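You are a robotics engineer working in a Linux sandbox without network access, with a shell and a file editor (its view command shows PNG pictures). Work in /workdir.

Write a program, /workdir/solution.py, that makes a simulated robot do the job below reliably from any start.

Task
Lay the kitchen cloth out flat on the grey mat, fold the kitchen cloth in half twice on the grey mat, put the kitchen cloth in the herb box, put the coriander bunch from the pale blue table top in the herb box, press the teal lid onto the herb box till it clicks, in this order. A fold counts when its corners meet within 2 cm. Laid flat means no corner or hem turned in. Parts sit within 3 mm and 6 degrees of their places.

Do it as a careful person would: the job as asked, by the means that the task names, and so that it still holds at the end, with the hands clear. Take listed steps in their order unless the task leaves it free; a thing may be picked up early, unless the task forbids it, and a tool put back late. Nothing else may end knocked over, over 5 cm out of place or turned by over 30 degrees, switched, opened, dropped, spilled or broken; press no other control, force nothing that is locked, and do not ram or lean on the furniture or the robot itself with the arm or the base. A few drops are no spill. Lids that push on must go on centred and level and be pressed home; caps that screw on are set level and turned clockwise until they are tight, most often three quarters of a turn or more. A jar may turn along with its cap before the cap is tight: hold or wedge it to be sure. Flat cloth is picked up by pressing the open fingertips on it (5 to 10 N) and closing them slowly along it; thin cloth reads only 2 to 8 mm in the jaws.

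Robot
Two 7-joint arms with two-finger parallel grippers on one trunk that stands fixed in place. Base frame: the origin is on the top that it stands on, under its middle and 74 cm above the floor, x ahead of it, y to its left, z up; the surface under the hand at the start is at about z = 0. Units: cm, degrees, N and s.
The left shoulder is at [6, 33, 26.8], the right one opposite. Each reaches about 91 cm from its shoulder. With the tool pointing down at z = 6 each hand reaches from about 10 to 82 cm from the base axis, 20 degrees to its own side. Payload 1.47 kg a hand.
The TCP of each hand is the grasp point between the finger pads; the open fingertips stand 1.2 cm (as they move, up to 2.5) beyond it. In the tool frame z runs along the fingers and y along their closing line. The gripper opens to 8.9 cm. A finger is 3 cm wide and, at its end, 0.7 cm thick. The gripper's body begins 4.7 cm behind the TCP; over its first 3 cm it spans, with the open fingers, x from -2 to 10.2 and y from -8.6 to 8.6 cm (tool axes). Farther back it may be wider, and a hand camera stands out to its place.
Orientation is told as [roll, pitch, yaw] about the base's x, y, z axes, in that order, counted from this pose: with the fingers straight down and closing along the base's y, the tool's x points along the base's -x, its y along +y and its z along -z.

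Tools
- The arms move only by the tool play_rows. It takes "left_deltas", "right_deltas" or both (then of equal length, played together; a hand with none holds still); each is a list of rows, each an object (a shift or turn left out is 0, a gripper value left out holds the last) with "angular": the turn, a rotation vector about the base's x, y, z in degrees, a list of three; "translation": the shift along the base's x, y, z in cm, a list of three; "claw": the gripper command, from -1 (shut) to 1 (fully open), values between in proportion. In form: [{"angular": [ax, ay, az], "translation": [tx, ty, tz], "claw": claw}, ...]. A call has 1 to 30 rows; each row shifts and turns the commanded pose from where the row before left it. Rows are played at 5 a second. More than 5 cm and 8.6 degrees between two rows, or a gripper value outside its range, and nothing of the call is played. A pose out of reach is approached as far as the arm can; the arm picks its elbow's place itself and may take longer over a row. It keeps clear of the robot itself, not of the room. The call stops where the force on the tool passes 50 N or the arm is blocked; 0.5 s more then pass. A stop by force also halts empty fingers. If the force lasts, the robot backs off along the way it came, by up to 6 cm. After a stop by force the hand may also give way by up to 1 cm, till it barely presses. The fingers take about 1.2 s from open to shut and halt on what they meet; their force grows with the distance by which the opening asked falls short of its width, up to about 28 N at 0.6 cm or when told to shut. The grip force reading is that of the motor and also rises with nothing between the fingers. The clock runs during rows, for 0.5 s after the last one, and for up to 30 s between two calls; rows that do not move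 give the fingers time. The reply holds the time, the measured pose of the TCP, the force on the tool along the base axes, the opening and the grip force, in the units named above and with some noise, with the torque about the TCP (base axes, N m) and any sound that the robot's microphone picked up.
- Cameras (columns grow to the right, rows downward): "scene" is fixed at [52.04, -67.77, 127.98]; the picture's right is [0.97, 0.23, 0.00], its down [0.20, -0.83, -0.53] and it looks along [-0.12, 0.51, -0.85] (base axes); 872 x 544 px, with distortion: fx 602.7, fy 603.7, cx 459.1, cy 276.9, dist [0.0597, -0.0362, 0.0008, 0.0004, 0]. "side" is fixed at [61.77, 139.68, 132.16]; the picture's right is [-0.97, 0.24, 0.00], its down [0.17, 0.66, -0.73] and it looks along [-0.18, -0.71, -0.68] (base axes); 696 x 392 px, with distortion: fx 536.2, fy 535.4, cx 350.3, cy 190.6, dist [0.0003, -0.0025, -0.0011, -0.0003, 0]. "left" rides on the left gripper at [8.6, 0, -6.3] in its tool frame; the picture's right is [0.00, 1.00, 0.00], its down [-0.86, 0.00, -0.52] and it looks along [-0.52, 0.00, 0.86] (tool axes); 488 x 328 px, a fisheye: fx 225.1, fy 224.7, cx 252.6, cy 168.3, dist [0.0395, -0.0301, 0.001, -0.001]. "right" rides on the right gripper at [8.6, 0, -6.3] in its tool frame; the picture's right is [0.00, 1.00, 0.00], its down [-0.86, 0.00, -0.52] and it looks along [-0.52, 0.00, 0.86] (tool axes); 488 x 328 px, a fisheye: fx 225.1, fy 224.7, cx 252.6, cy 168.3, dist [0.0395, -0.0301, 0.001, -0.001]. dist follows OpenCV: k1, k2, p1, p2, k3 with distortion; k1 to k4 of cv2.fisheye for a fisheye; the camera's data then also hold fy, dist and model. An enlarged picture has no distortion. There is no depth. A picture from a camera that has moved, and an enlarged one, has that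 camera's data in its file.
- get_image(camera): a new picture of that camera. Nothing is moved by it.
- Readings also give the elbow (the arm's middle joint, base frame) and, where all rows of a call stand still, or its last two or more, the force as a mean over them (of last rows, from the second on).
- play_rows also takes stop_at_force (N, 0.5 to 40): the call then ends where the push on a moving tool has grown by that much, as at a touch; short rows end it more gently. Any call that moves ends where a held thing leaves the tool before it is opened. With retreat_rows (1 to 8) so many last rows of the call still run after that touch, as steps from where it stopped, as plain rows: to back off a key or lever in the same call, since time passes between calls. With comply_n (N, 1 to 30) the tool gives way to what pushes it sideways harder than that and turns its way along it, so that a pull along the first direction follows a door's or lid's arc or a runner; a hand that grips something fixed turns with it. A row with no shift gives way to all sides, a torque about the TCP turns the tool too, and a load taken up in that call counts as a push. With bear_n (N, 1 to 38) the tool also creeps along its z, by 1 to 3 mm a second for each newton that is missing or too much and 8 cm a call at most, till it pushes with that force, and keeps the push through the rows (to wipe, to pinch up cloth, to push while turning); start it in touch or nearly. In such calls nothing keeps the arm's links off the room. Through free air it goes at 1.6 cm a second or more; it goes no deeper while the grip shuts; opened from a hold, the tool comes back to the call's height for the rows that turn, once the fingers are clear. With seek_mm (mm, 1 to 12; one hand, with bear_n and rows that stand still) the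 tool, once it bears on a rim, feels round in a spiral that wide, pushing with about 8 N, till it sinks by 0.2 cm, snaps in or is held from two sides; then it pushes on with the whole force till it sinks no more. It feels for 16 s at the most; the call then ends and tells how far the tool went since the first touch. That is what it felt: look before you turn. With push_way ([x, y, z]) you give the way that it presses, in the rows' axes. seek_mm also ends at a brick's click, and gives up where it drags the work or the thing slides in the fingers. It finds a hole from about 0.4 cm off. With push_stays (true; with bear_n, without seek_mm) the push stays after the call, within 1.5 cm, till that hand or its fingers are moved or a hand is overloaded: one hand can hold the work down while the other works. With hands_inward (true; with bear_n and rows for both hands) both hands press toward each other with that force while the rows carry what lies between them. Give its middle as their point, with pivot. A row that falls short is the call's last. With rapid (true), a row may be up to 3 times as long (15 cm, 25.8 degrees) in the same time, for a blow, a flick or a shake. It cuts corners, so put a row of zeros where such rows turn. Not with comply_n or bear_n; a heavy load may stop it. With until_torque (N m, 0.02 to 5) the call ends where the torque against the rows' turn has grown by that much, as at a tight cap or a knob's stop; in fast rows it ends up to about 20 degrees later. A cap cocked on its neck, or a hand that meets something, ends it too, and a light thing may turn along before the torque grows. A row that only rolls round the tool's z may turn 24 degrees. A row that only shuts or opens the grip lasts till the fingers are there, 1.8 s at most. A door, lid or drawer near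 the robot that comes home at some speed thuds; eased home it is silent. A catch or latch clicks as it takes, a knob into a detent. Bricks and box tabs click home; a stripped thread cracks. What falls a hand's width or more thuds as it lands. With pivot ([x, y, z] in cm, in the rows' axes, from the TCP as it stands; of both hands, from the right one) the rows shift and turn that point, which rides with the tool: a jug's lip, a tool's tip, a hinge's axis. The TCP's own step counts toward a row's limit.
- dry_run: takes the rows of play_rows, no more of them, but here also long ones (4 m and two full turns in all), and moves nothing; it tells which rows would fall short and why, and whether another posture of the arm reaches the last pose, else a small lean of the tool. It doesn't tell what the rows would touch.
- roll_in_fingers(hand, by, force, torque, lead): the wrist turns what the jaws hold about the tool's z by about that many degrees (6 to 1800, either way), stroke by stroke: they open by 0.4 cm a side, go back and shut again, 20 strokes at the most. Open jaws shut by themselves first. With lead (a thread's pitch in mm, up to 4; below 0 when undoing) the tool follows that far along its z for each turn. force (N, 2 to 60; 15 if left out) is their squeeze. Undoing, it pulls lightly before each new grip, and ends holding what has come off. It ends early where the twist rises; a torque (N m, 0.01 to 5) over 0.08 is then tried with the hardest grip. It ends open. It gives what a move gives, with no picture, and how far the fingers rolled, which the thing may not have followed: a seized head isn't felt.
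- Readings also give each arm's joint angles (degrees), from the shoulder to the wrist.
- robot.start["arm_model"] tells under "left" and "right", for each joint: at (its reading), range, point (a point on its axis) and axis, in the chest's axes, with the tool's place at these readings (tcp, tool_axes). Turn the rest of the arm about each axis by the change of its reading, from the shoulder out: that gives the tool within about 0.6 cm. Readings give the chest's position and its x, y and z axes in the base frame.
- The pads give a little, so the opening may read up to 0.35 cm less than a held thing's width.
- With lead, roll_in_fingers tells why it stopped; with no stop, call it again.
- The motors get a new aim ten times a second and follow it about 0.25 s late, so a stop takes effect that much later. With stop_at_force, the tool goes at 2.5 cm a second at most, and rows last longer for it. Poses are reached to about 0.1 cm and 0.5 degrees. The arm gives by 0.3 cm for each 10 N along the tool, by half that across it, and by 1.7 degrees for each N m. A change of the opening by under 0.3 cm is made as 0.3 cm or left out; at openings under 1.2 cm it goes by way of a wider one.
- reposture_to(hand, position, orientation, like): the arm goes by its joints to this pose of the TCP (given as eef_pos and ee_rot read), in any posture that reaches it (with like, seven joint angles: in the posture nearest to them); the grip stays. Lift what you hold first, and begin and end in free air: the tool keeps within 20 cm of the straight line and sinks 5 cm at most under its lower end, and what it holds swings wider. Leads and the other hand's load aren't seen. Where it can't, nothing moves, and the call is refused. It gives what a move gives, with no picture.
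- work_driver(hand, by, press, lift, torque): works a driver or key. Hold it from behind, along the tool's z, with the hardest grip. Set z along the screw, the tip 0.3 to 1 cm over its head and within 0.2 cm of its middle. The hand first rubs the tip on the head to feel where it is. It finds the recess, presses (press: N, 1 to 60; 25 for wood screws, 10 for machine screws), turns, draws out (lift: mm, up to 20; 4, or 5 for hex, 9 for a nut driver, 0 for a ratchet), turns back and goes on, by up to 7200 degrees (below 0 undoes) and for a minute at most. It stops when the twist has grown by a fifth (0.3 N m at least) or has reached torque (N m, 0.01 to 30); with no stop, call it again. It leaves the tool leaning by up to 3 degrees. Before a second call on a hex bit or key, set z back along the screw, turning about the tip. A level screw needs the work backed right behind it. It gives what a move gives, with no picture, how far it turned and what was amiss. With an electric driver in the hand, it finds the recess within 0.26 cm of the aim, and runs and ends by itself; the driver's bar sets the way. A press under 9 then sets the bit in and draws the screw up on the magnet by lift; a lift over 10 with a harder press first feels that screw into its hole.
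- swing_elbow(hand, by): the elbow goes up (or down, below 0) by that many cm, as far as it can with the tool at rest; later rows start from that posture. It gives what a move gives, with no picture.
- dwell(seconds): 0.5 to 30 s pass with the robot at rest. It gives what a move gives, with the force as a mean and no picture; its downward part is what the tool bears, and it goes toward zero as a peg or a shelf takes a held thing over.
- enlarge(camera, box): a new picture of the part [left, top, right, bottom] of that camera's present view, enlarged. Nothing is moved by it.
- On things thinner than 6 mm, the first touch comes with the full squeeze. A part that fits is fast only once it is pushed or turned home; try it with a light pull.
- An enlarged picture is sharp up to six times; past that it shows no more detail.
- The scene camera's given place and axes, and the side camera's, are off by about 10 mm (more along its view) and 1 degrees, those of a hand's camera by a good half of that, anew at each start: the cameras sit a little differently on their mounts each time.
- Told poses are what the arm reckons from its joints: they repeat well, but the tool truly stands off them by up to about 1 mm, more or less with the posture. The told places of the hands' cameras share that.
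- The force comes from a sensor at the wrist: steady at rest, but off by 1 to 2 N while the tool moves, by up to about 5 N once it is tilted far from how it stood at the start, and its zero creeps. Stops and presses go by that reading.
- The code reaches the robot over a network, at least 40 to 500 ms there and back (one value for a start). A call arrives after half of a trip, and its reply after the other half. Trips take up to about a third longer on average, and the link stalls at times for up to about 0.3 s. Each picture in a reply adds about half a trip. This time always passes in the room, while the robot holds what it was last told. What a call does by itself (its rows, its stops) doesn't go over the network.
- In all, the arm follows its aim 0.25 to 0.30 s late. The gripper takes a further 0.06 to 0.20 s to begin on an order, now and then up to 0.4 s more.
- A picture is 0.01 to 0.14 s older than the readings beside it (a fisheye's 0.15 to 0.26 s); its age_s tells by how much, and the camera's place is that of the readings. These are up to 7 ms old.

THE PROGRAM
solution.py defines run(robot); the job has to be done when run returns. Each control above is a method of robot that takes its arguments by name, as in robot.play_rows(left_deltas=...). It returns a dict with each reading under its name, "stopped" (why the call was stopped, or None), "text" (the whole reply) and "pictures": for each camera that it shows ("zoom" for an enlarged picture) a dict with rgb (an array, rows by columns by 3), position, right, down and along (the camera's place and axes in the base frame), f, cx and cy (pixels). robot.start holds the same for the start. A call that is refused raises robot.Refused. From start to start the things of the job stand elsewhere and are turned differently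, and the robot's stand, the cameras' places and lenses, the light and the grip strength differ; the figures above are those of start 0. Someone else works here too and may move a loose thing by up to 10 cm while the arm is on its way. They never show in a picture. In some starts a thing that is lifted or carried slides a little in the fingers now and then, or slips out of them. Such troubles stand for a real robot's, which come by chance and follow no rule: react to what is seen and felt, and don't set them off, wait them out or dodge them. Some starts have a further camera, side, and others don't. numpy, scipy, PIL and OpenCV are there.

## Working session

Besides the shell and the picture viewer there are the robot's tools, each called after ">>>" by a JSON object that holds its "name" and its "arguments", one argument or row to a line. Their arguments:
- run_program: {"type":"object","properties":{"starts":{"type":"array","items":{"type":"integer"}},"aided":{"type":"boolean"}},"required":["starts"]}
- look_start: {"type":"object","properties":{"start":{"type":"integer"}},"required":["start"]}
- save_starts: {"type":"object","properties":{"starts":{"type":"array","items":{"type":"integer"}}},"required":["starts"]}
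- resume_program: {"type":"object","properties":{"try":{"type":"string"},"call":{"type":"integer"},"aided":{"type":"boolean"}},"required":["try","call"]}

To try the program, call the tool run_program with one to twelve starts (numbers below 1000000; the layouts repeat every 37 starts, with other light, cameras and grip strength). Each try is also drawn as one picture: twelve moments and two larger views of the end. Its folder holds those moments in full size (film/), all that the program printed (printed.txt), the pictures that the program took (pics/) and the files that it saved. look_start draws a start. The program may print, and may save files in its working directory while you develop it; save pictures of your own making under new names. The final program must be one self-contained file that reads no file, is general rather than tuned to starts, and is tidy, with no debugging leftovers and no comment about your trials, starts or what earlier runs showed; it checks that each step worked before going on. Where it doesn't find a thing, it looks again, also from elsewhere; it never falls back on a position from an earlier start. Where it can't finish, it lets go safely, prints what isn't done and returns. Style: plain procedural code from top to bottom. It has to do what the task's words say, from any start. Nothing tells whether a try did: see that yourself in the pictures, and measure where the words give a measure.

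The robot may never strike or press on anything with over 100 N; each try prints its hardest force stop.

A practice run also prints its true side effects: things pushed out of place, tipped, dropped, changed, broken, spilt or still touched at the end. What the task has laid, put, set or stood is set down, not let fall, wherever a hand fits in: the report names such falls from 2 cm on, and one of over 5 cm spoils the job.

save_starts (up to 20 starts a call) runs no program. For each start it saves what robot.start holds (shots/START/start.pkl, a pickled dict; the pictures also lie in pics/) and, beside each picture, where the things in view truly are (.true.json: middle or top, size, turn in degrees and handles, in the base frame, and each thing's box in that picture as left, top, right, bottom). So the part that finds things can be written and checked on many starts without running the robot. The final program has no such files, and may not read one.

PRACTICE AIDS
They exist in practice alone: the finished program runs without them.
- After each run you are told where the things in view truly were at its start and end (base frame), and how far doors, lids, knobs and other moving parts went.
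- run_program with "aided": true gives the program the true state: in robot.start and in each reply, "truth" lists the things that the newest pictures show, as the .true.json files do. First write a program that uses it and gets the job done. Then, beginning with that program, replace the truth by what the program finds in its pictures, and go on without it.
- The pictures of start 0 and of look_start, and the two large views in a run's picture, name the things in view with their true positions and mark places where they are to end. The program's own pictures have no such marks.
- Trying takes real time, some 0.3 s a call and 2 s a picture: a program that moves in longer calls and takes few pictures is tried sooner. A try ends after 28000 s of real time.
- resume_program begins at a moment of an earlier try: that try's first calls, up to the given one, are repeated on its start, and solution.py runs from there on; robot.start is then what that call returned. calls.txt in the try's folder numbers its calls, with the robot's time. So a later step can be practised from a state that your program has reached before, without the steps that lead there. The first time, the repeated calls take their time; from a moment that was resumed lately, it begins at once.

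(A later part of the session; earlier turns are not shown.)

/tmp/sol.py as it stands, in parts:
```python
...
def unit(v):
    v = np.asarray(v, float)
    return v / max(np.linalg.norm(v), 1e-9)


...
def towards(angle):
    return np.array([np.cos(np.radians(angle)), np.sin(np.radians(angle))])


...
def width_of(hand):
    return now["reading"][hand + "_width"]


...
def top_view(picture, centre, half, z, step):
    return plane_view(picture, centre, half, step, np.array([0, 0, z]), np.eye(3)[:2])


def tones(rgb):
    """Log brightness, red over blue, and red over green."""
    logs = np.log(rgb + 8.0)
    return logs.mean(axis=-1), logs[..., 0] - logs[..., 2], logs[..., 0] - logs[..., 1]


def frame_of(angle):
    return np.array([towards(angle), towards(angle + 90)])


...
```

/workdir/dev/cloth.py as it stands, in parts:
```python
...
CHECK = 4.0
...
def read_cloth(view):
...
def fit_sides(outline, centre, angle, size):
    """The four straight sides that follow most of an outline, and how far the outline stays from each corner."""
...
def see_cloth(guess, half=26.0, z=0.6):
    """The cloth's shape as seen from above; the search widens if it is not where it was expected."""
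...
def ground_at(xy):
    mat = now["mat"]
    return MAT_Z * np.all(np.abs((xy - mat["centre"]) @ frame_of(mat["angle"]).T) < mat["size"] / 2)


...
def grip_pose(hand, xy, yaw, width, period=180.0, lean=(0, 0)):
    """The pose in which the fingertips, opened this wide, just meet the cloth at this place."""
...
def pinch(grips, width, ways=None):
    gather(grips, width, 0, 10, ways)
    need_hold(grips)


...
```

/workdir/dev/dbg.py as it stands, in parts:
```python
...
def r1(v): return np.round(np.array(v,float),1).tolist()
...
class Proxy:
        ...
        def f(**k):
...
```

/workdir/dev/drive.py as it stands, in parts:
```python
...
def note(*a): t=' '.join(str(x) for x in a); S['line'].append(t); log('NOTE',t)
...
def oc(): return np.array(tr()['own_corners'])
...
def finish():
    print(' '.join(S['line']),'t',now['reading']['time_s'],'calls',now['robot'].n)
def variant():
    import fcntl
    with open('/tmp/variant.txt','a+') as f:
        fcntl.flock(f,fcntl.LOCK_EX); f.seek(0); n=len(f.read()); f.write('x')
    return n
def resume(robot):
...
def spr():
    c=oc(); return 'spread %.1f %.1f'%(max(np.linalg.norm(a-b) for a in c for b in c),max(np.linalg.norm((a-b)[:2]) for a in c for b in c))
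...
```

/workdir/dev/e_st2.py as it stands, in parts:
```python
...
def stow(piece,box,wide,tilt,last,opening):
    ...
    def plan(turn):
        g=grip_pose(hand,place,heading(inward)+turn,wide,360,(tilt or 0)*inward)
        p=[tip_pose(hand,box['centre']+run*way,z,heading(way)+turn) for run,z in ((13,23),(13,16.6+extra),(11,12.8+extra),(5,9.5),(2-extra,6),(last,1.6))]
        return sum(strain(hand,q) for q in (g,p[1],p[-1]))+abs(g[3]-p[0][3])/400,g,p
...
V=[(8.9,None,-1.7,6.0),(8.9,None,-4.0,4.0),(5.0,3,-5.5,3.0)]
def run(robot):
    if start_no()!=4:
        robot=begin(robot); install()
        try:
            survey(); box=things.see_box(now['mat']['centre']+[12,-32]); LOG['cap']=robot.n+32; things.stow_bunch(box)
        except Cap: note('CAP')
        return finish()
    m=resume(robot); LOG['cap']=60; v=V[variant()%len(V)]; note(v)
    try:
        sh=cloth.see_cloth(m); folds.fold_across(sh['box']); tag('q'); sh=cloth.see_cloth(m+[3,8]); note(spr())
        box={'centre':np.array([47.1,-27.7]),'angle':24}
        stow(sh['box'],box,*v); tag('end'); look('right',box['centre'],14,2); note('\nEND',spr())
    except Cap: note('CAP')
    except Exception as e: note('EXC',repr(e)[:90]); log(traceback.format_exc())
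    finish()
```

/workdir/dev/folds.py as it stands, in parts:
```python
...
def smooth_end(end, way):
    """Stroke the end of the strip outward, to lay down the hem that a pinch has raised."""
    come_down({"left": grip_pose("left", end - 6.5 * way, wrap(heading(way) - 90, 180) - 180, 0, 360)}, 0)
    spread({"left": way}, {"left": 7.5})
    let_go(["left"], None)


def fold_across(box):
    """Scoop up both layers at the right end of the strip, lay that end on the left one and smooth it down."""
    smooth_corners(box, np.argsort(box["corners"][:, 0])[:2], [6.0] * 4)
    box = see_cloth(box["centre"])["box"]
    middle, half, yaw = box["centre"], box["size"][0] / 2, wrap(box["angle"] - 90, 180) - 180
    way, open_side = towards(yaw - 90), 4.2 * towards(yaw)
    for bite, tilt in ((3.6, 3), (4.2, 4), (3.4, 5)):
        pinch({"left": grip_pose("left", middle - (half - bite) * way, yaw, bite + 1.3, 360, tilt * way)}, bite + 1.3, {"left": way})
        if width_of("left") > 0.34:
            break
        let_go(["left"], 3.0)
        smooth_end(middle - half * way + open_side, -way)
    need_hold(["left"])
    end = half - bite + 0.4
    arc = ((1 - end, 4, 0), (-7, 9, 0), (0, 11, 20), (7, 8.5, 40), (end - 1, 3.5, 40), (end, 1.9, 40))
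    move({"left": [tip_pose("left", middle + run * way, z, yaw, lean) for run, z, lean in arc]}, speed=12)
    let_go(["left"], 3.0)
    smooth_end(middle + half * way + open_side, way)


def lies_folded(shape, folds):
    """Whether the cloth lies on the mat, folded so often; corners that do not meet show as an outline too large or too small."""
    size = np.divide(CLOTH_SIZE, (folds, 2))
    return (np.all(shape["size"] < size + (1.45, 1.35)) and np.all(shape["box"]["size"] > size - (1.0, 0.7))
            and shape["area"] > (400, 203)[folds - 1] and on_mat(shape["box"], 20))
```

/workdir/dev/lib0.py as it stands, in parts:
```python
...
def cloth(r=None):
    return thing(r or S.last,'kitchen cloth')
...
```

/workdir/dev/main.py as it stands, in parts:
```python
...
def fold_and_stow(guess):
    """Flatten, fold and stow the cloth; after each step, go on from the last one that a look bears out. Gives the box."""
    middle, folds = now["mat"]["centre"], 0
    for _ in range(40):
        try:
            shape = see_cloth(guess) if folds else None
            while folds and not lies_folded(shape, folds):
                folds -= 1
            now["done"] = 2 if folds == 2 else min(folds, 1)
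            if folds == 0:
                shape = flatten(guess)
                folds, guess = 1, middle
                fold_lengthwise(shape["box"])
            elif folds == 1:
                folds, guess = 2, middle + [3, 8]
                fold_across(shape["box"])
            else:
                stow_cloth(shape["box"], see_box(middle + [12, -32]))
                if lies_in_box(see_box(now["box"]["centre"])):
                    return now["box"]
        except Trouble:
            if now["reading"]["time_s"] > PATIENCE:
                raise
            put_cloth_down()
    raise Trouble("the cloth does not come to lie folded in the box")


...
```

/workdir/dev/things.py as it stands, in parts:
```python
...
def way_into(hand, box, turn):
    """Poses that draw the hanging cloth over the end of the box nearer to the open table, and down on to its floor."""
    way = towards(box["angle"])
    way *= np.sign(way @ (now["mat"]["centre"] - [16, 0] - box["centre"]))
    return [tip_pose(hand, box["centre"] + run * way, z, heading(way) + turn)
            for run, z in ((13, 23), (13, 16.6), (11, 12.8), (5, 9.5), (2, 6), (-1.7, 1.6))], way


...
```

>>> {"name": "resume_program", "arguments": {
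  "try": "165_start4",
  "call": 99,
  "aided": true
}}

```text
start 4: the program ran to its end; ended at 238 s after 18 calls; force stops 1, the hardest at 54 N; side effects: hb cloth is still touched; picture: runs/196_start4/film.png
truly, at the start (base frame, cm): kitchen cloth middle [23.2, 41.8, 1.7], its own corners [[16.8, 34.8, 0.1], [25.2, 31.7, 0.1], [29.5, 47.7, 0.1], [17.4, 52.8, 0.2]], 32% lying open; grey mat top [36.4, 8.0, 0.3], turned -90.0 degrees; herb box top [47.1, -27.7, 0.4], turned 24.0 degrees; coriander bunch middle [10.6, -13.5, 1.7], turned -72.0 degrees; herb box middle [47.1, -27.7, 3.5], turned 24.0 degrees; herb box lid middle [54.4, 41.9, 1.8], turned -167.0 degrees
truly, at the end (base frame, cm): kitchen cloth middle [38.4, 4.7, 0.6], its own corners [[31.4, -10.4, 0.4], [31.6, -9.9, 1.0], [33.2, 19.9, 0.6], [33.5, 20.9, 0.4]], 50% lying open; grey mat top [36.4, 8.0, 0.3], turned -90.0 degrees; herb box top [47.1, -27.7, 0.4], turned 24.0 degrees; coriander bunch middle [10.6, -13.5, 1.7], turned -72.0 degrees; herb box middle [47.1, -27.7, 3.5], turned 24.0 degrees; herb box lid middle [54.4, 41.9, 1.8], turned -167.0 degrees; rack post middle [34.4, -45.0, 10.1], turned -90.0 degrees; rack post middle [40.4, -45.0, 10.1], turned -90.0 degrees; rack post middle [28.4, -45.0, 10.1], turned -90.0 degrees; rack post middle [22.4, -45.0, 10.1], turned -90.0 degrees; post holder middle [31.4, -45.0, 1.8], turned -90.0 degrees; yellow basket middle [33.4, -59.5, 3.1], turned 0.0 degrees
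(8.9, None, -4.0, 4.0) [0.51] [0.51] EXC Trouble('stopped in row 2 (left hand): the force on the tool passed its limit at 54 N (the t 237.9 calls 16
```

>>> {"name": "resume_program", "arguments": {
  "try": "165_start4",
  "call": 99,
  "aided": true
}}

```text
start 4: the program ran to its end; ended at 290 s after 41 calls; force stops 0; side effects: none; picture: runs/197_start4/film.png
truly, at the start (base frame, cm): kitchen cloth middle [23.2, 41.8, 1.7], its own corners [[16.8, 34.8, 0.1], [25.2, 31.7, 0.1], [29.5, 47.7, 0.1], [17.4, 52.8, 0.2]], 32% lying open; grey mat top [36.4, 8.0, 0.3], turned -90.0 degrees; herb box top [47.1, -27.7, 0.4], turned 24.0 degrees; coriander bunch middle [10.6, -13.5, 1.7], turned -72.0 degrees; herb box middle [47.1, -27.7, 3.5], turned 24.0 degrees; herb box lid middle [54.4, 41.9, 1.8], turned -167.0 degrees
truly, at the end (base frame, cm): kitchen cloth middle [46.6, -25.9, 1.5], its own corners [[44.5, -37.2, 0.7], [38.2, -28.1, 0.8], [37.5, -27.0, 0.5], [39.1, -29.2, 0.6]], 28% lying open; grey mat top [36.4, 8.0, 0.3], turned -90.0 degrees; herb box top [48.1, -27.4, 0.4], turned 24.0 degrees; coriander bunch middle [10.6, -13.5, 1.7], turned -72.0 degrees; herb box middle [48.1, -27.4, 3.5], turned 24.0 degrees; herb box lid middle [54.4, 41.9, 1.8], turned -167.0 degrees; rack post middle [40.4, -45.0, 10.1], turned -90.0 degrees; rack post middle [34.4, -45.0, 10.1], turned -90.0 degrees; rack post middle [28.4, -45.0, 10.1], turned -90.0 degrees; rack post middle [22.4, -45.0, 10.1], turned -90.0 degrees; post holder middle [31.4, -45.0, 1.8], turned -90.0 degrees; yellow basket middle [33.4, -59.5, 3.1], turned 0.0 degrees
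(5.0, 3, -5.5, 3.0) [0.51] [0.52] [0.27] spread 0.9 0.4 w 0.8 spread 0.9 0.4 
hang [[14.3,5.9,5.3],[9.1,-3.1,4.1],[8.3,-2.6,2.1],[8.8,-0.6,2.8]] 
rim [[13.4,6.6,1.7],[8.1,-2.7,6.6],[10.9,-6.2,0.5],[10.9,-3.4,0.6]] 
down [[7.2,7.4,0.7],[9.2,-3.3,0.7],[9.5,-4.5,0.5],[8.9,-2.0,0.6]] 
end [[6.2,7.6,0.7],[8.3,-3.3,0.8],[8.5,-4.5,0.5],[7.9,-1.9,0.6]] 
END spread 12.4 12.4 t 290.1 calls 39
```

```bash
cd /workdir/dev; grep -v "^SEEN\|^NOTE" ../runs/196_start4/log.txt | grep -A40 "^11 " | head -32 | cut -c1-220; echo; grep -v "^SEEN\|^NOTE" ../runs/195_start4/log.txt | grep -A24 "^12 " | cut -c1-220; grep -n "def look" -A32 core.py; grep -n "def top_view\|def plane_view\|def tones" -A14 core.py
```

```text
11 enlarge w40 left 
12 play_rows w42 t232.4 
     l n7 [37.4, -9.4, 6.2] [-3, 0, 176] F[-0.2, -0.1, -0.2] w4.88 g0.0 q[-73, -46, 118, 109, 45, 58, 20] e45.6
     stops so far: 1
     cloth [[31.1, -9.9, 0.4], [31.2, -9.3, 1.1], [33.3, 21.2, 0.6], [33.6, 22.2, 0.4]] 0.51 top1.7
13 play_rows w45 t233.7 
     l n3 [37.4, -9.4, 2.6] [-3, 0, 176] F[-0.9, -0.9, 3.1] w4.88 g0.0 q[-75, -49, 122, 109, 49, 54, 18] e44.0
     stops so far: 1
     cloth [[31.1, -9.9, 0.4], [31.3, -9.3, 1.1], [33.3, 21.2, 0.6], [33.6, 22.2, 0.4]] 0.51 top1.7
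14 play_rows w48 t234.8 bear_n=10
     l n2 [37.4, -9.3, 2.6] [-3, 0, 176] F[-2.1, 0.6, 8.2] w4.96 g1.9 q[-75, -49, 122, 109, 49, 55, 18] e43.9
     stops so far: 1
     cloth [[31.1, -9.9, 0.4], [31.3, -9.4, 1.1], [33.3, 21.2, 0.6], [33.6, 22.2, 0.4]] 0.51 top1.7
15 play_rows w56 t236.9 bear_n=10
     l n7 [37.4, -9.3, 2.6] [-1, 2, 175] F[8.4, -40.6, -7.6] w4.68 g20.3 q[-74, -48, 122, 112, 51, 51, 16] e44.49
     stops so far: 1
     cloth [[31.1, -10.6, 0.4], [31.3, -10.0, 1.1], [33.4, 21.1, 0.6], [33.7, 22.0, 0.4]] 0.52 top1.7
HANG [[-6.3, -1.3, -2.2], [-6.1, -0.7, -1.5], [-4.0, 30.4, -2.0], [-3.7, 31.3, -2.2]] [4.68]
p 4.68
HANG [[-6.3, -1.3, -2.2], [-6.1, -0.7, -1.5], [-4.0, 30.4, -2.0], [-3.7, 31.3, -2.2]] [4.68]
16 play_rows w61 t237.9 
     l n16 [37.4, -9.2, 2.7] [-1, 2, 176] F[0.3, -1.1, 1.0] w5.16 g0.1 q[-73, -48, 122, 112, 52, 50, 17] e44.5
     STOP stopped in row 2 (left hand): the force on the tool passed its limit at 54 N (the readings are from after the stop); the commanded pose is now the mea
     stops so far: 2, the hardest at 54 N
     cloth [[31.5, -10.5, 0.4], [31.7, -10.0, 1.0], [33.2, 19.9, 0.6], [33.5, 20.9, 0.4]] 0.5 top1.6
Traceback (most recent call last):
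  File "solution.py", line 35, in run
    sh=cloth.see_cloth(m); folds.fold_across(sh['box']); tag('q'); sh=cloth.see_cloth(m+[3,8]); note(spr())
                           ~~~~~~~~~~~~~~~~~^^^^^^^^^^^
  File "/workdir/dev/folds.py", line 52, in fold_across
    move({"left": [tip_pose("left", middle + run * way, z, yaw, lean) for run, z, lean in arc]}, speed=12)
    ~~~~^^^^^^^^^^^^^^^^^^^^^^^^^^^^^^^^^^^^^^^^^^^^^^^^^^^^^^^^^^^^^^^^^^^^^^^^^^^^^^^^^^^^^^^^^^^^^^^^^^

12 play_rows w40 t233.2 
     l n3 [39.7, -7.3, 2.7] [-3, 0, 179] F[-0.8, 0.0, 3.2] w4.88 g0.1 q[-78, -49, 122, 110, 49, 54, 19] e44.09
     stops so far: 1
     cloth [[33.5, -8.4, 0.4], [33.7, -8.3, 1.1], [33.9, 24.5, 0.5], [33.7, 24.3, 0.4]] 0.51 top1.1
13 play_rows w44 t234.2 bear_n=10
     l n2 [39.7, -7.4, 2.6] [-3, 0, 179] F[-3.1, 0.0, 9.0] w5.0 g2.3 q[-78, -49, 122, 110, 49, 54, 18] e44.1
     stops so far: 1
     cloth [[33.5, -8.4, 0.4], [33.7, -8.3, 1.1], [33.9, 24.5, 0.5], [33.7, 24.3, 0.4]] 0.51 top1.1
14 play_rows w52 t236.3 bear_n=10
     l n7 [39.8, -5.1, 2.9] [-3, 0, 179] F[0.0, -3.4, 8.6] w0.96 g20.6 q[-76, -47, 120, 114, 49, 53, 16] e45.02
     stops so far: 1
     cloth [[34.5, -7.3, 0.9], [35.0, -7.0, 2.6], [33.9, 24.1, 0.5], [33.6, 23.9, 0.4]] 0.48 top3.3
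HANG [[-5.3, -2.2, -2.0], [-4.8, -1.9, -0.3], [-5.9, 29.2, -2.4], [-6.2, 29.0, -2.5]] [0.96]
p 0.96
HANG [[-5.3, -2.2, -2.0], [-4.8, -1.9, -0.3], [-5.9, 29.2, -2.4], [-6.2, 29.0, -2.5]] [0.96]
15 play_rows w67 t240.2 
     l n16 [39.7, 23.3, 3.2] [40, 0, 180] F[-0.4, -1.0, 1.7] w1.0 g21.9 q[-47, 12, 44, 150, 56, 39, -53] e54.7
     stops so far: 1
     cloth [[34.2, 20.0, 2.4], [33.9, 22.5, 3.3], [33.9, 24.3, 0.5], [33.7, 24.1, 0.4]] 0.27 top4.2
16 play_rows w73 t241.6 
     l n1 [39.7, 23.3, 3.3] [40, 0, 180] F[-0.4, -1.2, 2.3] w3.04 g0.0 q[-47, 12, 44, 150, 56, 39, -53] e54.81
     stops so far: 1
     cloth [[33.5, 22.5, 3.0], [33.9, 24.8, 0.7], [34.0, 24.6, 0.6], [33.7, 24.4, 0.4]] 0.27 top3.4
17 play_rows w77 t242.7 
     l n2 [39.7, 28.4, 9.4] [40, 0, 180] F[-0.5, -0.4, -0.4] w3.0 g0.0 q[-52, -2, 39, 148, 50, 57, -50] e56.31
438:def look(hand, centre, half=None, z=MAT_Z, height=38.0, yaw=180.0):
439-    """Park the other hand, bring this one over the place and take a picture of it."""
440-    goals = {other(hand): park_pose(other(hand), centre), hand: view_pose(hand, centre, height, yaw)}
441-    travel(goals, width=FULL_WIDTH)
442-    for arm, goal in goals.items():
443-        if abs(now["reading"][arm + "_joint angles"][2]) > 55:
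444-            settle_posture(arm, goal)
445-    return shoot(hand, centre, half, z)
446-
447-
448-def survey():
449-    """Bring both arms into a posture with the elbows up, find the mat and true up the hand cameras on its edges."""
450-    pictures = []
451-    for hand, y in (("left", 42), ("right", -10)):
452-        settle_posture(hand, aim(hand, [40, y], 45, -180, (20, 0)))
453-    for hand in HANDS:
454-        pictures.append(shoot(hand))
455-    centre, angle, score = max(map(spot_mat, pictures), key=lambda found: found[2])
456-    now["mat"] = {"centre": centre}
457-    views = []
458-    for hand in HANDS:
459-        middle = bearing(hand, centre) - 180
460-        for turn, height in ((-100, 36), (0, 38), (100, 32)):
461-            views.append(look(hand, centre, 28, height=height, yaw=middle + turn))
462-    now["mat"] = calibrate(pictures + views, centre, angle)
463-    return pictures
274:def plane_view(picture, centre, half, step, origin, axes):
275-    """The picture laid out on a square of a plane; rows run along the plane's first axis and columns along its second."""
276-    ticks = np.arange(-half, half + step / 2, step)
277-    xy = np.stack(np.meshgrid(centre[0] + ticks, centre[1] + ticks, indexing="ij"), axis=-1)
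278-    colours, seen = sample(picture, origin + xy @ axes)
279-    return {"rgb": colours, "seen": seen, "xy": xy, "step": step, "picture": picture}
280-
281-
282:def top_view(picture, centre, half, z, step):
283-    return plane_view(picture, centre, half, step, np.array([0, 0, z]), np.eye(3)[:2])
284-
285-
286:def tones(rgb):
287-    """Log brightness, red over blue, and red over green."""
288-    logs = np.log(rgb + 8.0)
289-    return logs.mean(axis=-1), logs[..., 0] - logs[..., 2], logs[..., 0] - logs[..., 1]
290-
291-
292-def frame_of(angle):
293-    return np.array([towards(angle), towards(angle + 90)])
294-
295-
296-def side_points(size, margin, spacing):
297-    """Points along the sides of a centred rectangle, their outward normals and the numbers of their sides."""
298-    points, normals, sides = [], [], []
299-    for side, normal in enumerate(np.array([[1.0, 0], [0, 1], [-1, 0], [0, -1]])):
300-        reach = size[1 - side % 2] / 2 - margin
```

```bash
cd /workdir/dev; cat > reg.py <<'E'
import glob,json,sys,pickle,re
from folds import *
import dbg
def load(f):
    j=json.load(open(f[:-3]+'json')); p={k:(np.array(v) if isinstance(v,list) else v) for k,v in j.items()}; p['rgb']=cv2.imread(f)[:,:,::-1]; return p
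def evenness(shape):
    view,box=shape['view'],shape['box']
    inside=ndimage.distance_transform_edt(shape['mask'])*view['step']>0.4
    red=tones(view['rgb'])[2]; out=[]
    def blur(v): return ndimage.gaussian_filter(v*inside,1.7/view['step'])/np.maximum(ndimage.gaussian_filter(inside*1.0,1.7/view['step']),1e-6)
    red=red-blur(red)
    for axis in (0,90):
        best=[]
        wave=blur(red*np.exp(2j*np.pi*view['xy']@towards(box['angle']+axis)/CHECK))[inside]; xy=view['xy'][inside][::7]; wave=wave[::7]
        wave=wave/np.maximum(np.abs(wave),np.percentile(np.abs(wave),50))
        for a,b in itertools.product(np.linspace(-.04,.04,9),np.linspace(-.08,.08,17)):
            w=wave*np.exp(2j*np.pi*xy@(a*towards(box['angle']+axis)+b*towards(box['angle']+axis+90))/CHECK); m=w.mean()
            best.append((abs(m),np.percentile(np.abs(np.angle(w/m)),97)*CHECK/2/np.pi,a,b))
        out.append(np.round(max(best),2).tolist())
    return out
def shp(p):
    c=p['position']+p['along']*(0.6-p['position'][2])/p['along'][2]
    s=read_cloth(top_view(p,c[:2],24,0.6,0.12)); return dict(s,box=fit_sides(s['outline'],s['centre'],s['angle'],s['size']))
if __name__=='__main__':
    for d in sorted(glob.glob('/workdir/runs/192_start*'))+sorted(glob.glob('/workdir/runs/191_start*')):
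        fs=sorted(glob.glob(d+'/pics/*zoom.png'),key=lambda f:int(f.split('/')[-1].split('_')[0]))
        if not fs: continue
        s=shp(load(fs[-1]))
        if s['area']<300: print(d[-12:],dbg.r1(s['box']['size']),'%.0f'%s['area'],evenness(s),re.findall(r'Q@\d+ \w+ spread [\d.]+',open(d+'/printed.txt').read()))
E
timeout 100 python3 reg.py
```

```text
192_start100 [16.8, 13.1] 223 [[0.91, 0.19, 0.0, 0.02], [0.92, 0.25, 0.01, 0.0]] []
192_start101 [16.6, 13.0] 218 [[0.97, 0.08, 0.02, 0.04], [0.96, 0.1, 0.02, 0.02]] []
192_start102 [16.3, 12.7] 209 [[0.94, 0.15, 0.04, 0.01], [0.93, 0.26, 0.04, -0.02]] []
192_start103 [15.8, 12.6] 201 [[0.97, 0.06, 0.03, 0.03], [0.98, 0.12, 0.04, 0.01]] []
192_start104 [16.3, 12.9] 213 [[0.96, 0.1, 0.02, 0.02], [0.96, 0.18, 0.04, 0.01]] []
192_start105 [16.3, 12.8] 212 [[0.96, 0.12, 0.03, 0.02], [0.97, 0.12, 0.02, 0.0]] []
192_start106 [16.1, 12.6] 206 [[0.81, 0.71, 0.04, 0.08], [0.79, 1.2, 0.04, -0.04]] []
192_start107 [16.6, 13.0] 219 [[0.96, 0.08, 0.01, 0.01], [0.97, 0.11, 0.01, 0.0]] []
192_start108 [17.2, 13.4] 234 [[0.81, 0.63, 0.01, 0.08], [0.79, 0.87, 0.03, 0.07]] []
192_start109 [16.7, 12.8] 217 [[0.6, 1.6, 0.04, 0.08], [0.74, 1.56, 0.04, 0.06]] []
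192_start110 [16.9, 13.2] 226 [[0.94, 0.17, -0.01, 0.0], [0.95, 0.13, 0.01, 0.0]] []
192_start111 [16.7, 13.0] 221 [[0.95, 0.07, -0.01, 0.0], [0.97, 0.13, 0.02, -0.01]] []
/191_start87 [16.4, 13.2] 220 [[0.95, 0.1, 0.02, 0.03], [0.95, 0.14, 0.02, 0.02]] ['Q@155 True spread 0.9']
/191_start88 [17.1, 13.1] 228 [[0.94, 0.1, -0.01, 0.01], [0.96, 0.13, 0.01, 0.0]] ['Q@154 True spread 1.0']
/191_start89 [16.2, 12.7] 209 [[0.97, 0.16, 0.03, 0.02], [0.97, 0.2, 0.04, 0.01]] ['Q@165 True spread 0.7']
/191_start90 [16.5, 12.8] 215 [[0.96, 0.1, 0.01, 0.0], [0.94, 0.28, 0.04, -0.03]] ['Q@169 True spread 1.4']
/191_start91 [16.9, 13.4] 230 [[0.95, 0.14, -0.02, 0.02], [0.96, 0.13, 0.0, 0.02]] ['Q@193 True spread 0.9']
/191_start92 [17.4, 13.4] 236 [[0.94, 0.1, -0.03, 0.01], [0.96, 0.15, -0.01, 0.0]] ['Q@158 True spread 1.4']
/191_start93 [17.4, 13.3] 235 [[0.94, 0.17, -0.01, 0.02], [0.93, 0.27, 0.0, -0.02]] ['Q@143 True spread 1.5']
/191_start95 [16.7, 13.0] 221 [[0.97, 0.11, 0.01, 0.02], [0.96, 0.12, 0.01, 0.01]] ['Q@129 True spread 1.0']
```

```bash
cd /workdir/dev; grep -ho "sm [0-9.]* \[[0-9.]*\] w .*Q@[0-9]* [A-Za-z]* spread [0-9.]*" ../runs/191_start*/printed.txt | cut -c1-110; cp folds.py folds_v5.py; python3 - <<'E'
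s=open('things.py').read()
s=s.replace("((13, 23), (13, 16.6), (11, 12.8),","((16, 23), (16, 13.8), (11, 12.8),")
open('things.py','w').write(s)
s=open('folds.py').read()
s=s.replace('''    for bite, tilt in ((3.6, 3), (4.2, 4), (3.4, 5)):
        pinch({"left": grip_pose("left", middle - (half - bite) * way, yaw, bite + 1.3, 360, tilt * way)}, bite + 1.3, {"left": way})
        if width_of("left") > 0.34:
''','''    beyond = max(run for run in (1.3, 0.8, 0.3, -0.2, -2.0) if run < -1 or ground_at(middle - (half + run + 0.5) * way))
    for bite, tilt in ((3.6, 3), (4.2, 4), (3.4, 5)):
        grip = grip_pose("left", middle - (half - bite) * way, yaw, bite + beyond, 360, tilt * way)
        pinch({"left": grip}, bite + beyond, {"left": way})
        if 0.34 < width_of("left") < 2:
''').replace("(1.3, 0.8, 0.3, -0.2, -2.0) if run < -1 or","(1.3, 0.8, 0.3, -0.2) if run < 0 or")
s=s.replace('''    smooth_end(middle + half * way + open_side, way)

''','''    smooth_end(middle + half * way + open_side, way)


def rumple(shape):
    """How far the checks of the top layer stray from an even grid, as they do beside a ridge."""
    view, strays = shape["view"], []
    inside = ndimage.distance_transform_edt(shape["mask"]) * view["step"] > 0.4

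    def blurred(values):
        return np.divide(*(ndimage.gaussian_filter(part * inside, 1.7 / view["step"]) + 1e-9 for part in (values, 1.0)))

    red = tones(view["rgb"])[2]
    skews = np.array(list(itertools.product(np.linspace(-0.07, 0.07, 15), repeat=2)))
    for way in frame_of(shape["box"]["angle"]):
        wave = blurred((red - blurred(red)) * np.exp(2j * np.pi * view["xy"] @ way / CHECK))[inside][::7]
        waves = wave * np.exp(2j * np.pi * skews @ view["xy"][inside][::7].T / CHECK)
        wave = max(waves, key=lambda wave: abs(wave.mean()))
        strays.append(np.percentile(np.abs(np.angle(wave / wave.mean())), 97) * CHECK / 2 / np.pi)
    return max(strays)


def smooth_top(shape):
    """Stroke a ridge in the top layer of the twice folded cloth out toward the corners."""
    corner = max(shape["box"]["corners"], key=lambda corner: corner[1] - corner[0])
    way = unit(corner - shape["box"]["centre"])
    for short in (4.5, 0.5):
        smooth_end(corner - short * way, way)

''')
open('folds.py','w').write(s)
s=open('main.py').read()
s=s.replace('''    middle, folds = now["mat"]["centre"], 0
''','''    middle, folds, strokes = now["mat"]["centre"], 0, 0
''').replace('''                folds, guess = 2, middle + [3, 8]
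                fold_across(shape["box"])
''','''                folds, strokes, guess = 2, 0, middle + [3, 8]
                fold_across(shape["box"])
            elif rumple(shape) > 0.45:
                folds, strokes = 2 * (strokes < 2), strokes + 1
                if folds:
                    smooth_top(shape)
''')
open('main.py','w').write(s)
s=open('reg.py').read()
s=s.replace("evenness(s),re","'%.2f'%rumple(s),re"); open('reg.py','w').write(s)
s=open('e_st2.py').read()
s=s.replace("((13,23),(13,16.6+extra),","((16,23),(16,13.8),")
a=s.index("    m=resume(robot)")
s=s[:a]+'''    m=resume(robot); LOG['cap']=70; k=variant()
    real=folds.pinch
    if k==0:
        def bad(grips,width,ways=None):
            g=grips['left']; real({'left':grip_pose('left',g[:2]+0.9*ways['left'],g[3],3.5,360)},3.5,ways); note('w',width_of('left')); now['reading']['left_width']=max(width_of('left'),.4)
        folds.pinch=bad
    try:
        sh=cloth.see_cloth(m); folds.fold_across(sh['box'])
        for i in range(3):
            tag('q'); sh=cloth.see_cloth(m+[3,8]); r=folds.rumple(sh); note('\\nQ',spr(),'r%.2f'%r,folds.lies_folded(sh,2),r1(oc()-oc().mean(0)))
            if r<.45 and i or i==2: break
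            folds.smooth_top(sh)
        box={'centre':np.array([47.1,-27.7]),'angle':24}
        stow(sh['box'],box,*V[0]); note('\\nEND',spr())
    except Cap: note('CAP')
    except Exception as e: note('EXC',repr(e)[:90]); log(traceback.format_exc())
    finish()
'''
open('e_st2.py','w').write(s)
E
cp e_st2.py ../solution.py; rm -f /tmp/variant.txt; timeout 100 python3 reg.py
```

```text
sm 0.7 [0.52] w 1.03 [0.28] Q@131 False spread 13.4
sm 1.1 [0.51] w 1.08 [0.27] Q@155 True spread 0.9
sm 0.5 [0.51] w 0.72 [0.26] Q@154 True spread 1.0
sm 0.3 [0.51] w 0.35 [0.27] Q@165 True spread 0.7
sm 1.2 [0.51] w 1.05 [0.25] Q@169 True spread 1.4
sm 1.0 [0.51] w 0.79 [0.27] Q@193 True spread 0.9
sm 1.0 [0.51] w 0.73 [0.27] Q@158 True spread 1.4
sm 0.4 [0.51] w 0.36 [0.27] Q@143 True spread 1.5
sm 0.3 [0.51] w 0.65 [0.26] Q@129 True spread 1.0
192_start100 [16.8, 13.1] 223 0.25 []
192_start101 [16.6, 13.0] 218 0.10 []
192_start102 [16.3, 12.7] 209 0.26 []
192_start103 [15.8, 12.6] 201 0.10 []
192_start104 [16.3, 12.9] 213 0.18 []
192_start105 [16.3, 12.8] 212 0.12 []
192_start106 [16.1, 12.6] 206 1.08 []
192_start107 [16.6, 13.0] 219 0.11 []
192_start108 [17.2, 13.4] 234 0.87 []
192_start109 [16.7, 12.8] 217 1.77 []
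192_start110 [16.9, 13.2] 226 0.17 []
192_start111 [16.7, 13.0] 221 0.13 []
/191_start87 [16.4, 13.2] 220 0.14 ['Q@155 True spread 0.9']
/191_start88 [17.1, 13.1] 228 0.13 ['Q@154 True spread 1.0']
/191_start89 [16.2, 12.7] 209 0.19 ['Q@165 True spread 0.7']
/191_start90 [16.5, 12.8] 215 0.28 ['Q@169 True spread 1.4']
/191_start91 [16.9, 13.4] 230 0.14 ['Q@193 True spread 0.9']
/191_start92 [17.4, 13.4] 236 0.15 ['Q@158 True spread 1.4']
/191_start93 [17.4, 13.3] 235 0.29 ['Q@143 True spread 1.5']
/191_start95 [16.7, 13.0] 221 0.12 ['Q@129 True spread 1.0']
```

>>> {"name": "resume_program", "arguments": {
  "try": "165_start4",
  "call": 99,
  "aided": true
}}

```text
start 4: the program ran to its end; ended at 332 s after 65 calls; force stops 0; side effects: none; picture: runs/198_start4/film.png
truly, at the start (base frame, cm): kitchen cloth middle [23.2, 41.8, 1.7], its own corners [[16.8, 34.8, 0.1], [25.2, 31.7, 0.1], [29.5, 47.7, 0.1], [17.4, 52.8, 0.2]], 32% lying open; grey mat top [36.4, 8.0, 0.3], turned -90.0 degrees; herb box top [47.1, -27.7, 0.4], turned 24.0 degrees; coriander bunch middle [10.6, -13.5, 1.7], turned -72.0 degrees; herb box middle [47.1, -27.7, 3.5], turned 24.0 degrees; herb box lid middle [54.4, 41.9, 1.8], turned -167.0 degrees
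truly, at the end (base frame, cm): kitchen cloth middle [47.8, -27.9, 1.4], its own corners [[49.8, -35.5, 0.5], [41.6, -37.8, 1.0], [44.1, -33.5, 0.5], [45.0, -33.4, 0.5]], 27% lying open; grey mat top [36.4, 8.0, 0.3], turned -90.0 degrees; herb box top [47.2, -27.7, 0.4], turned 24.0 degrees; coriander bunch middle [10.6, -13.5, 1.7], turned -72.0 degrees; herb box middle [47.2, -27.7, 3.5], turned 24.0 degrees; herb box lid middle [54.4, 41.9, 1.8], turned -167.0 degrees; rack post middle [40.4, -45.0, 10.1], turned -90.0 degrees; rack post middle [34.4, -45.0, 10.1], turned -90.0 degrees; post holder middle [31.4, -45.0, 1.8], turned -90.0 degrees; rack post middle [28.4, -45.0, 10.1], turned -90.0 degrees; rack post middle [22.4, -45.0, 10.1], turned -90.0 degrees; yellow basket middle [33.4, -59.5, 3.1], turned 0.0 degrees
[0.51] [0.51] w 0.32 [0.29] 
Q spread 15.7 15.7 r1.75 False [[-0.6, -10.8, 0.6], [0.5, 4.9, 0.4], [0.1, 3.1, -0.4], [-0.1, 2.8, -0.5]] [0.28] 
Q spread 11.6 11.6 r1.92 False [[2.6, -6.6, 0.4], [-2.0, 4.0, -0.2], [-0.2, 1.5, -0.1], [-0.3, 1.1, -0.1]] [0.28] 
Q spread 10.8 10.8 r1.89 False [[1.3, -6.4, 0.4], [-1.6, 4.0, -0.2], [0.3, 1.4, -0.0], [0.1, 1.0, -0.2]] w 0.68 spread 10.0 9.9 
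hang [[16.3,6.1,13.1],[16.3,6.1,2.6],[15.5,4.3,5.9],[14.7,4.6,6.1]] 
rim [[6.5,7.9,7.1],[13.8,5.9,4.0],[4.7,4.4,1.6],[3.7,4.6,1.7]] 
down [[0.7,8.2,0.5],[9.1,7.0,1.0],[5.1,4.1,0.6],[4.1,4.4,0.5]] 
end [[0.7,8.2,0.5],[9.1,7.0,1.0],[5.1,4.1,0.5],[4.2,4.4,0.5]] 
END spread 8.5 8.5 t 331.6 calls 63
```

```bash
cd /workdir/dev; python3 show.py 198 q 4 330
```

```text
(no output)
```

View /tmp/m.png

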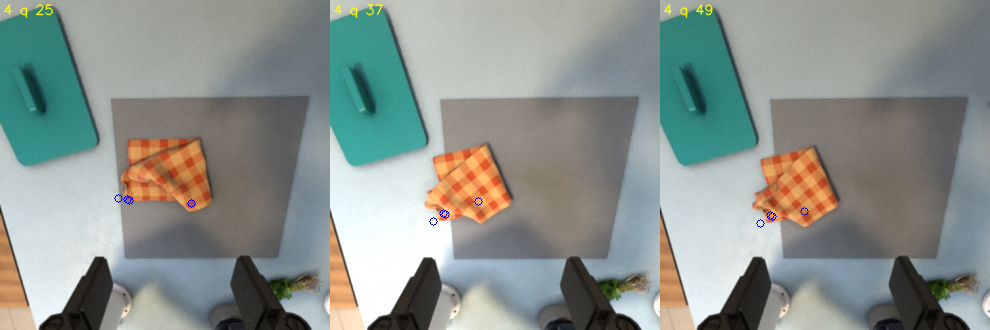

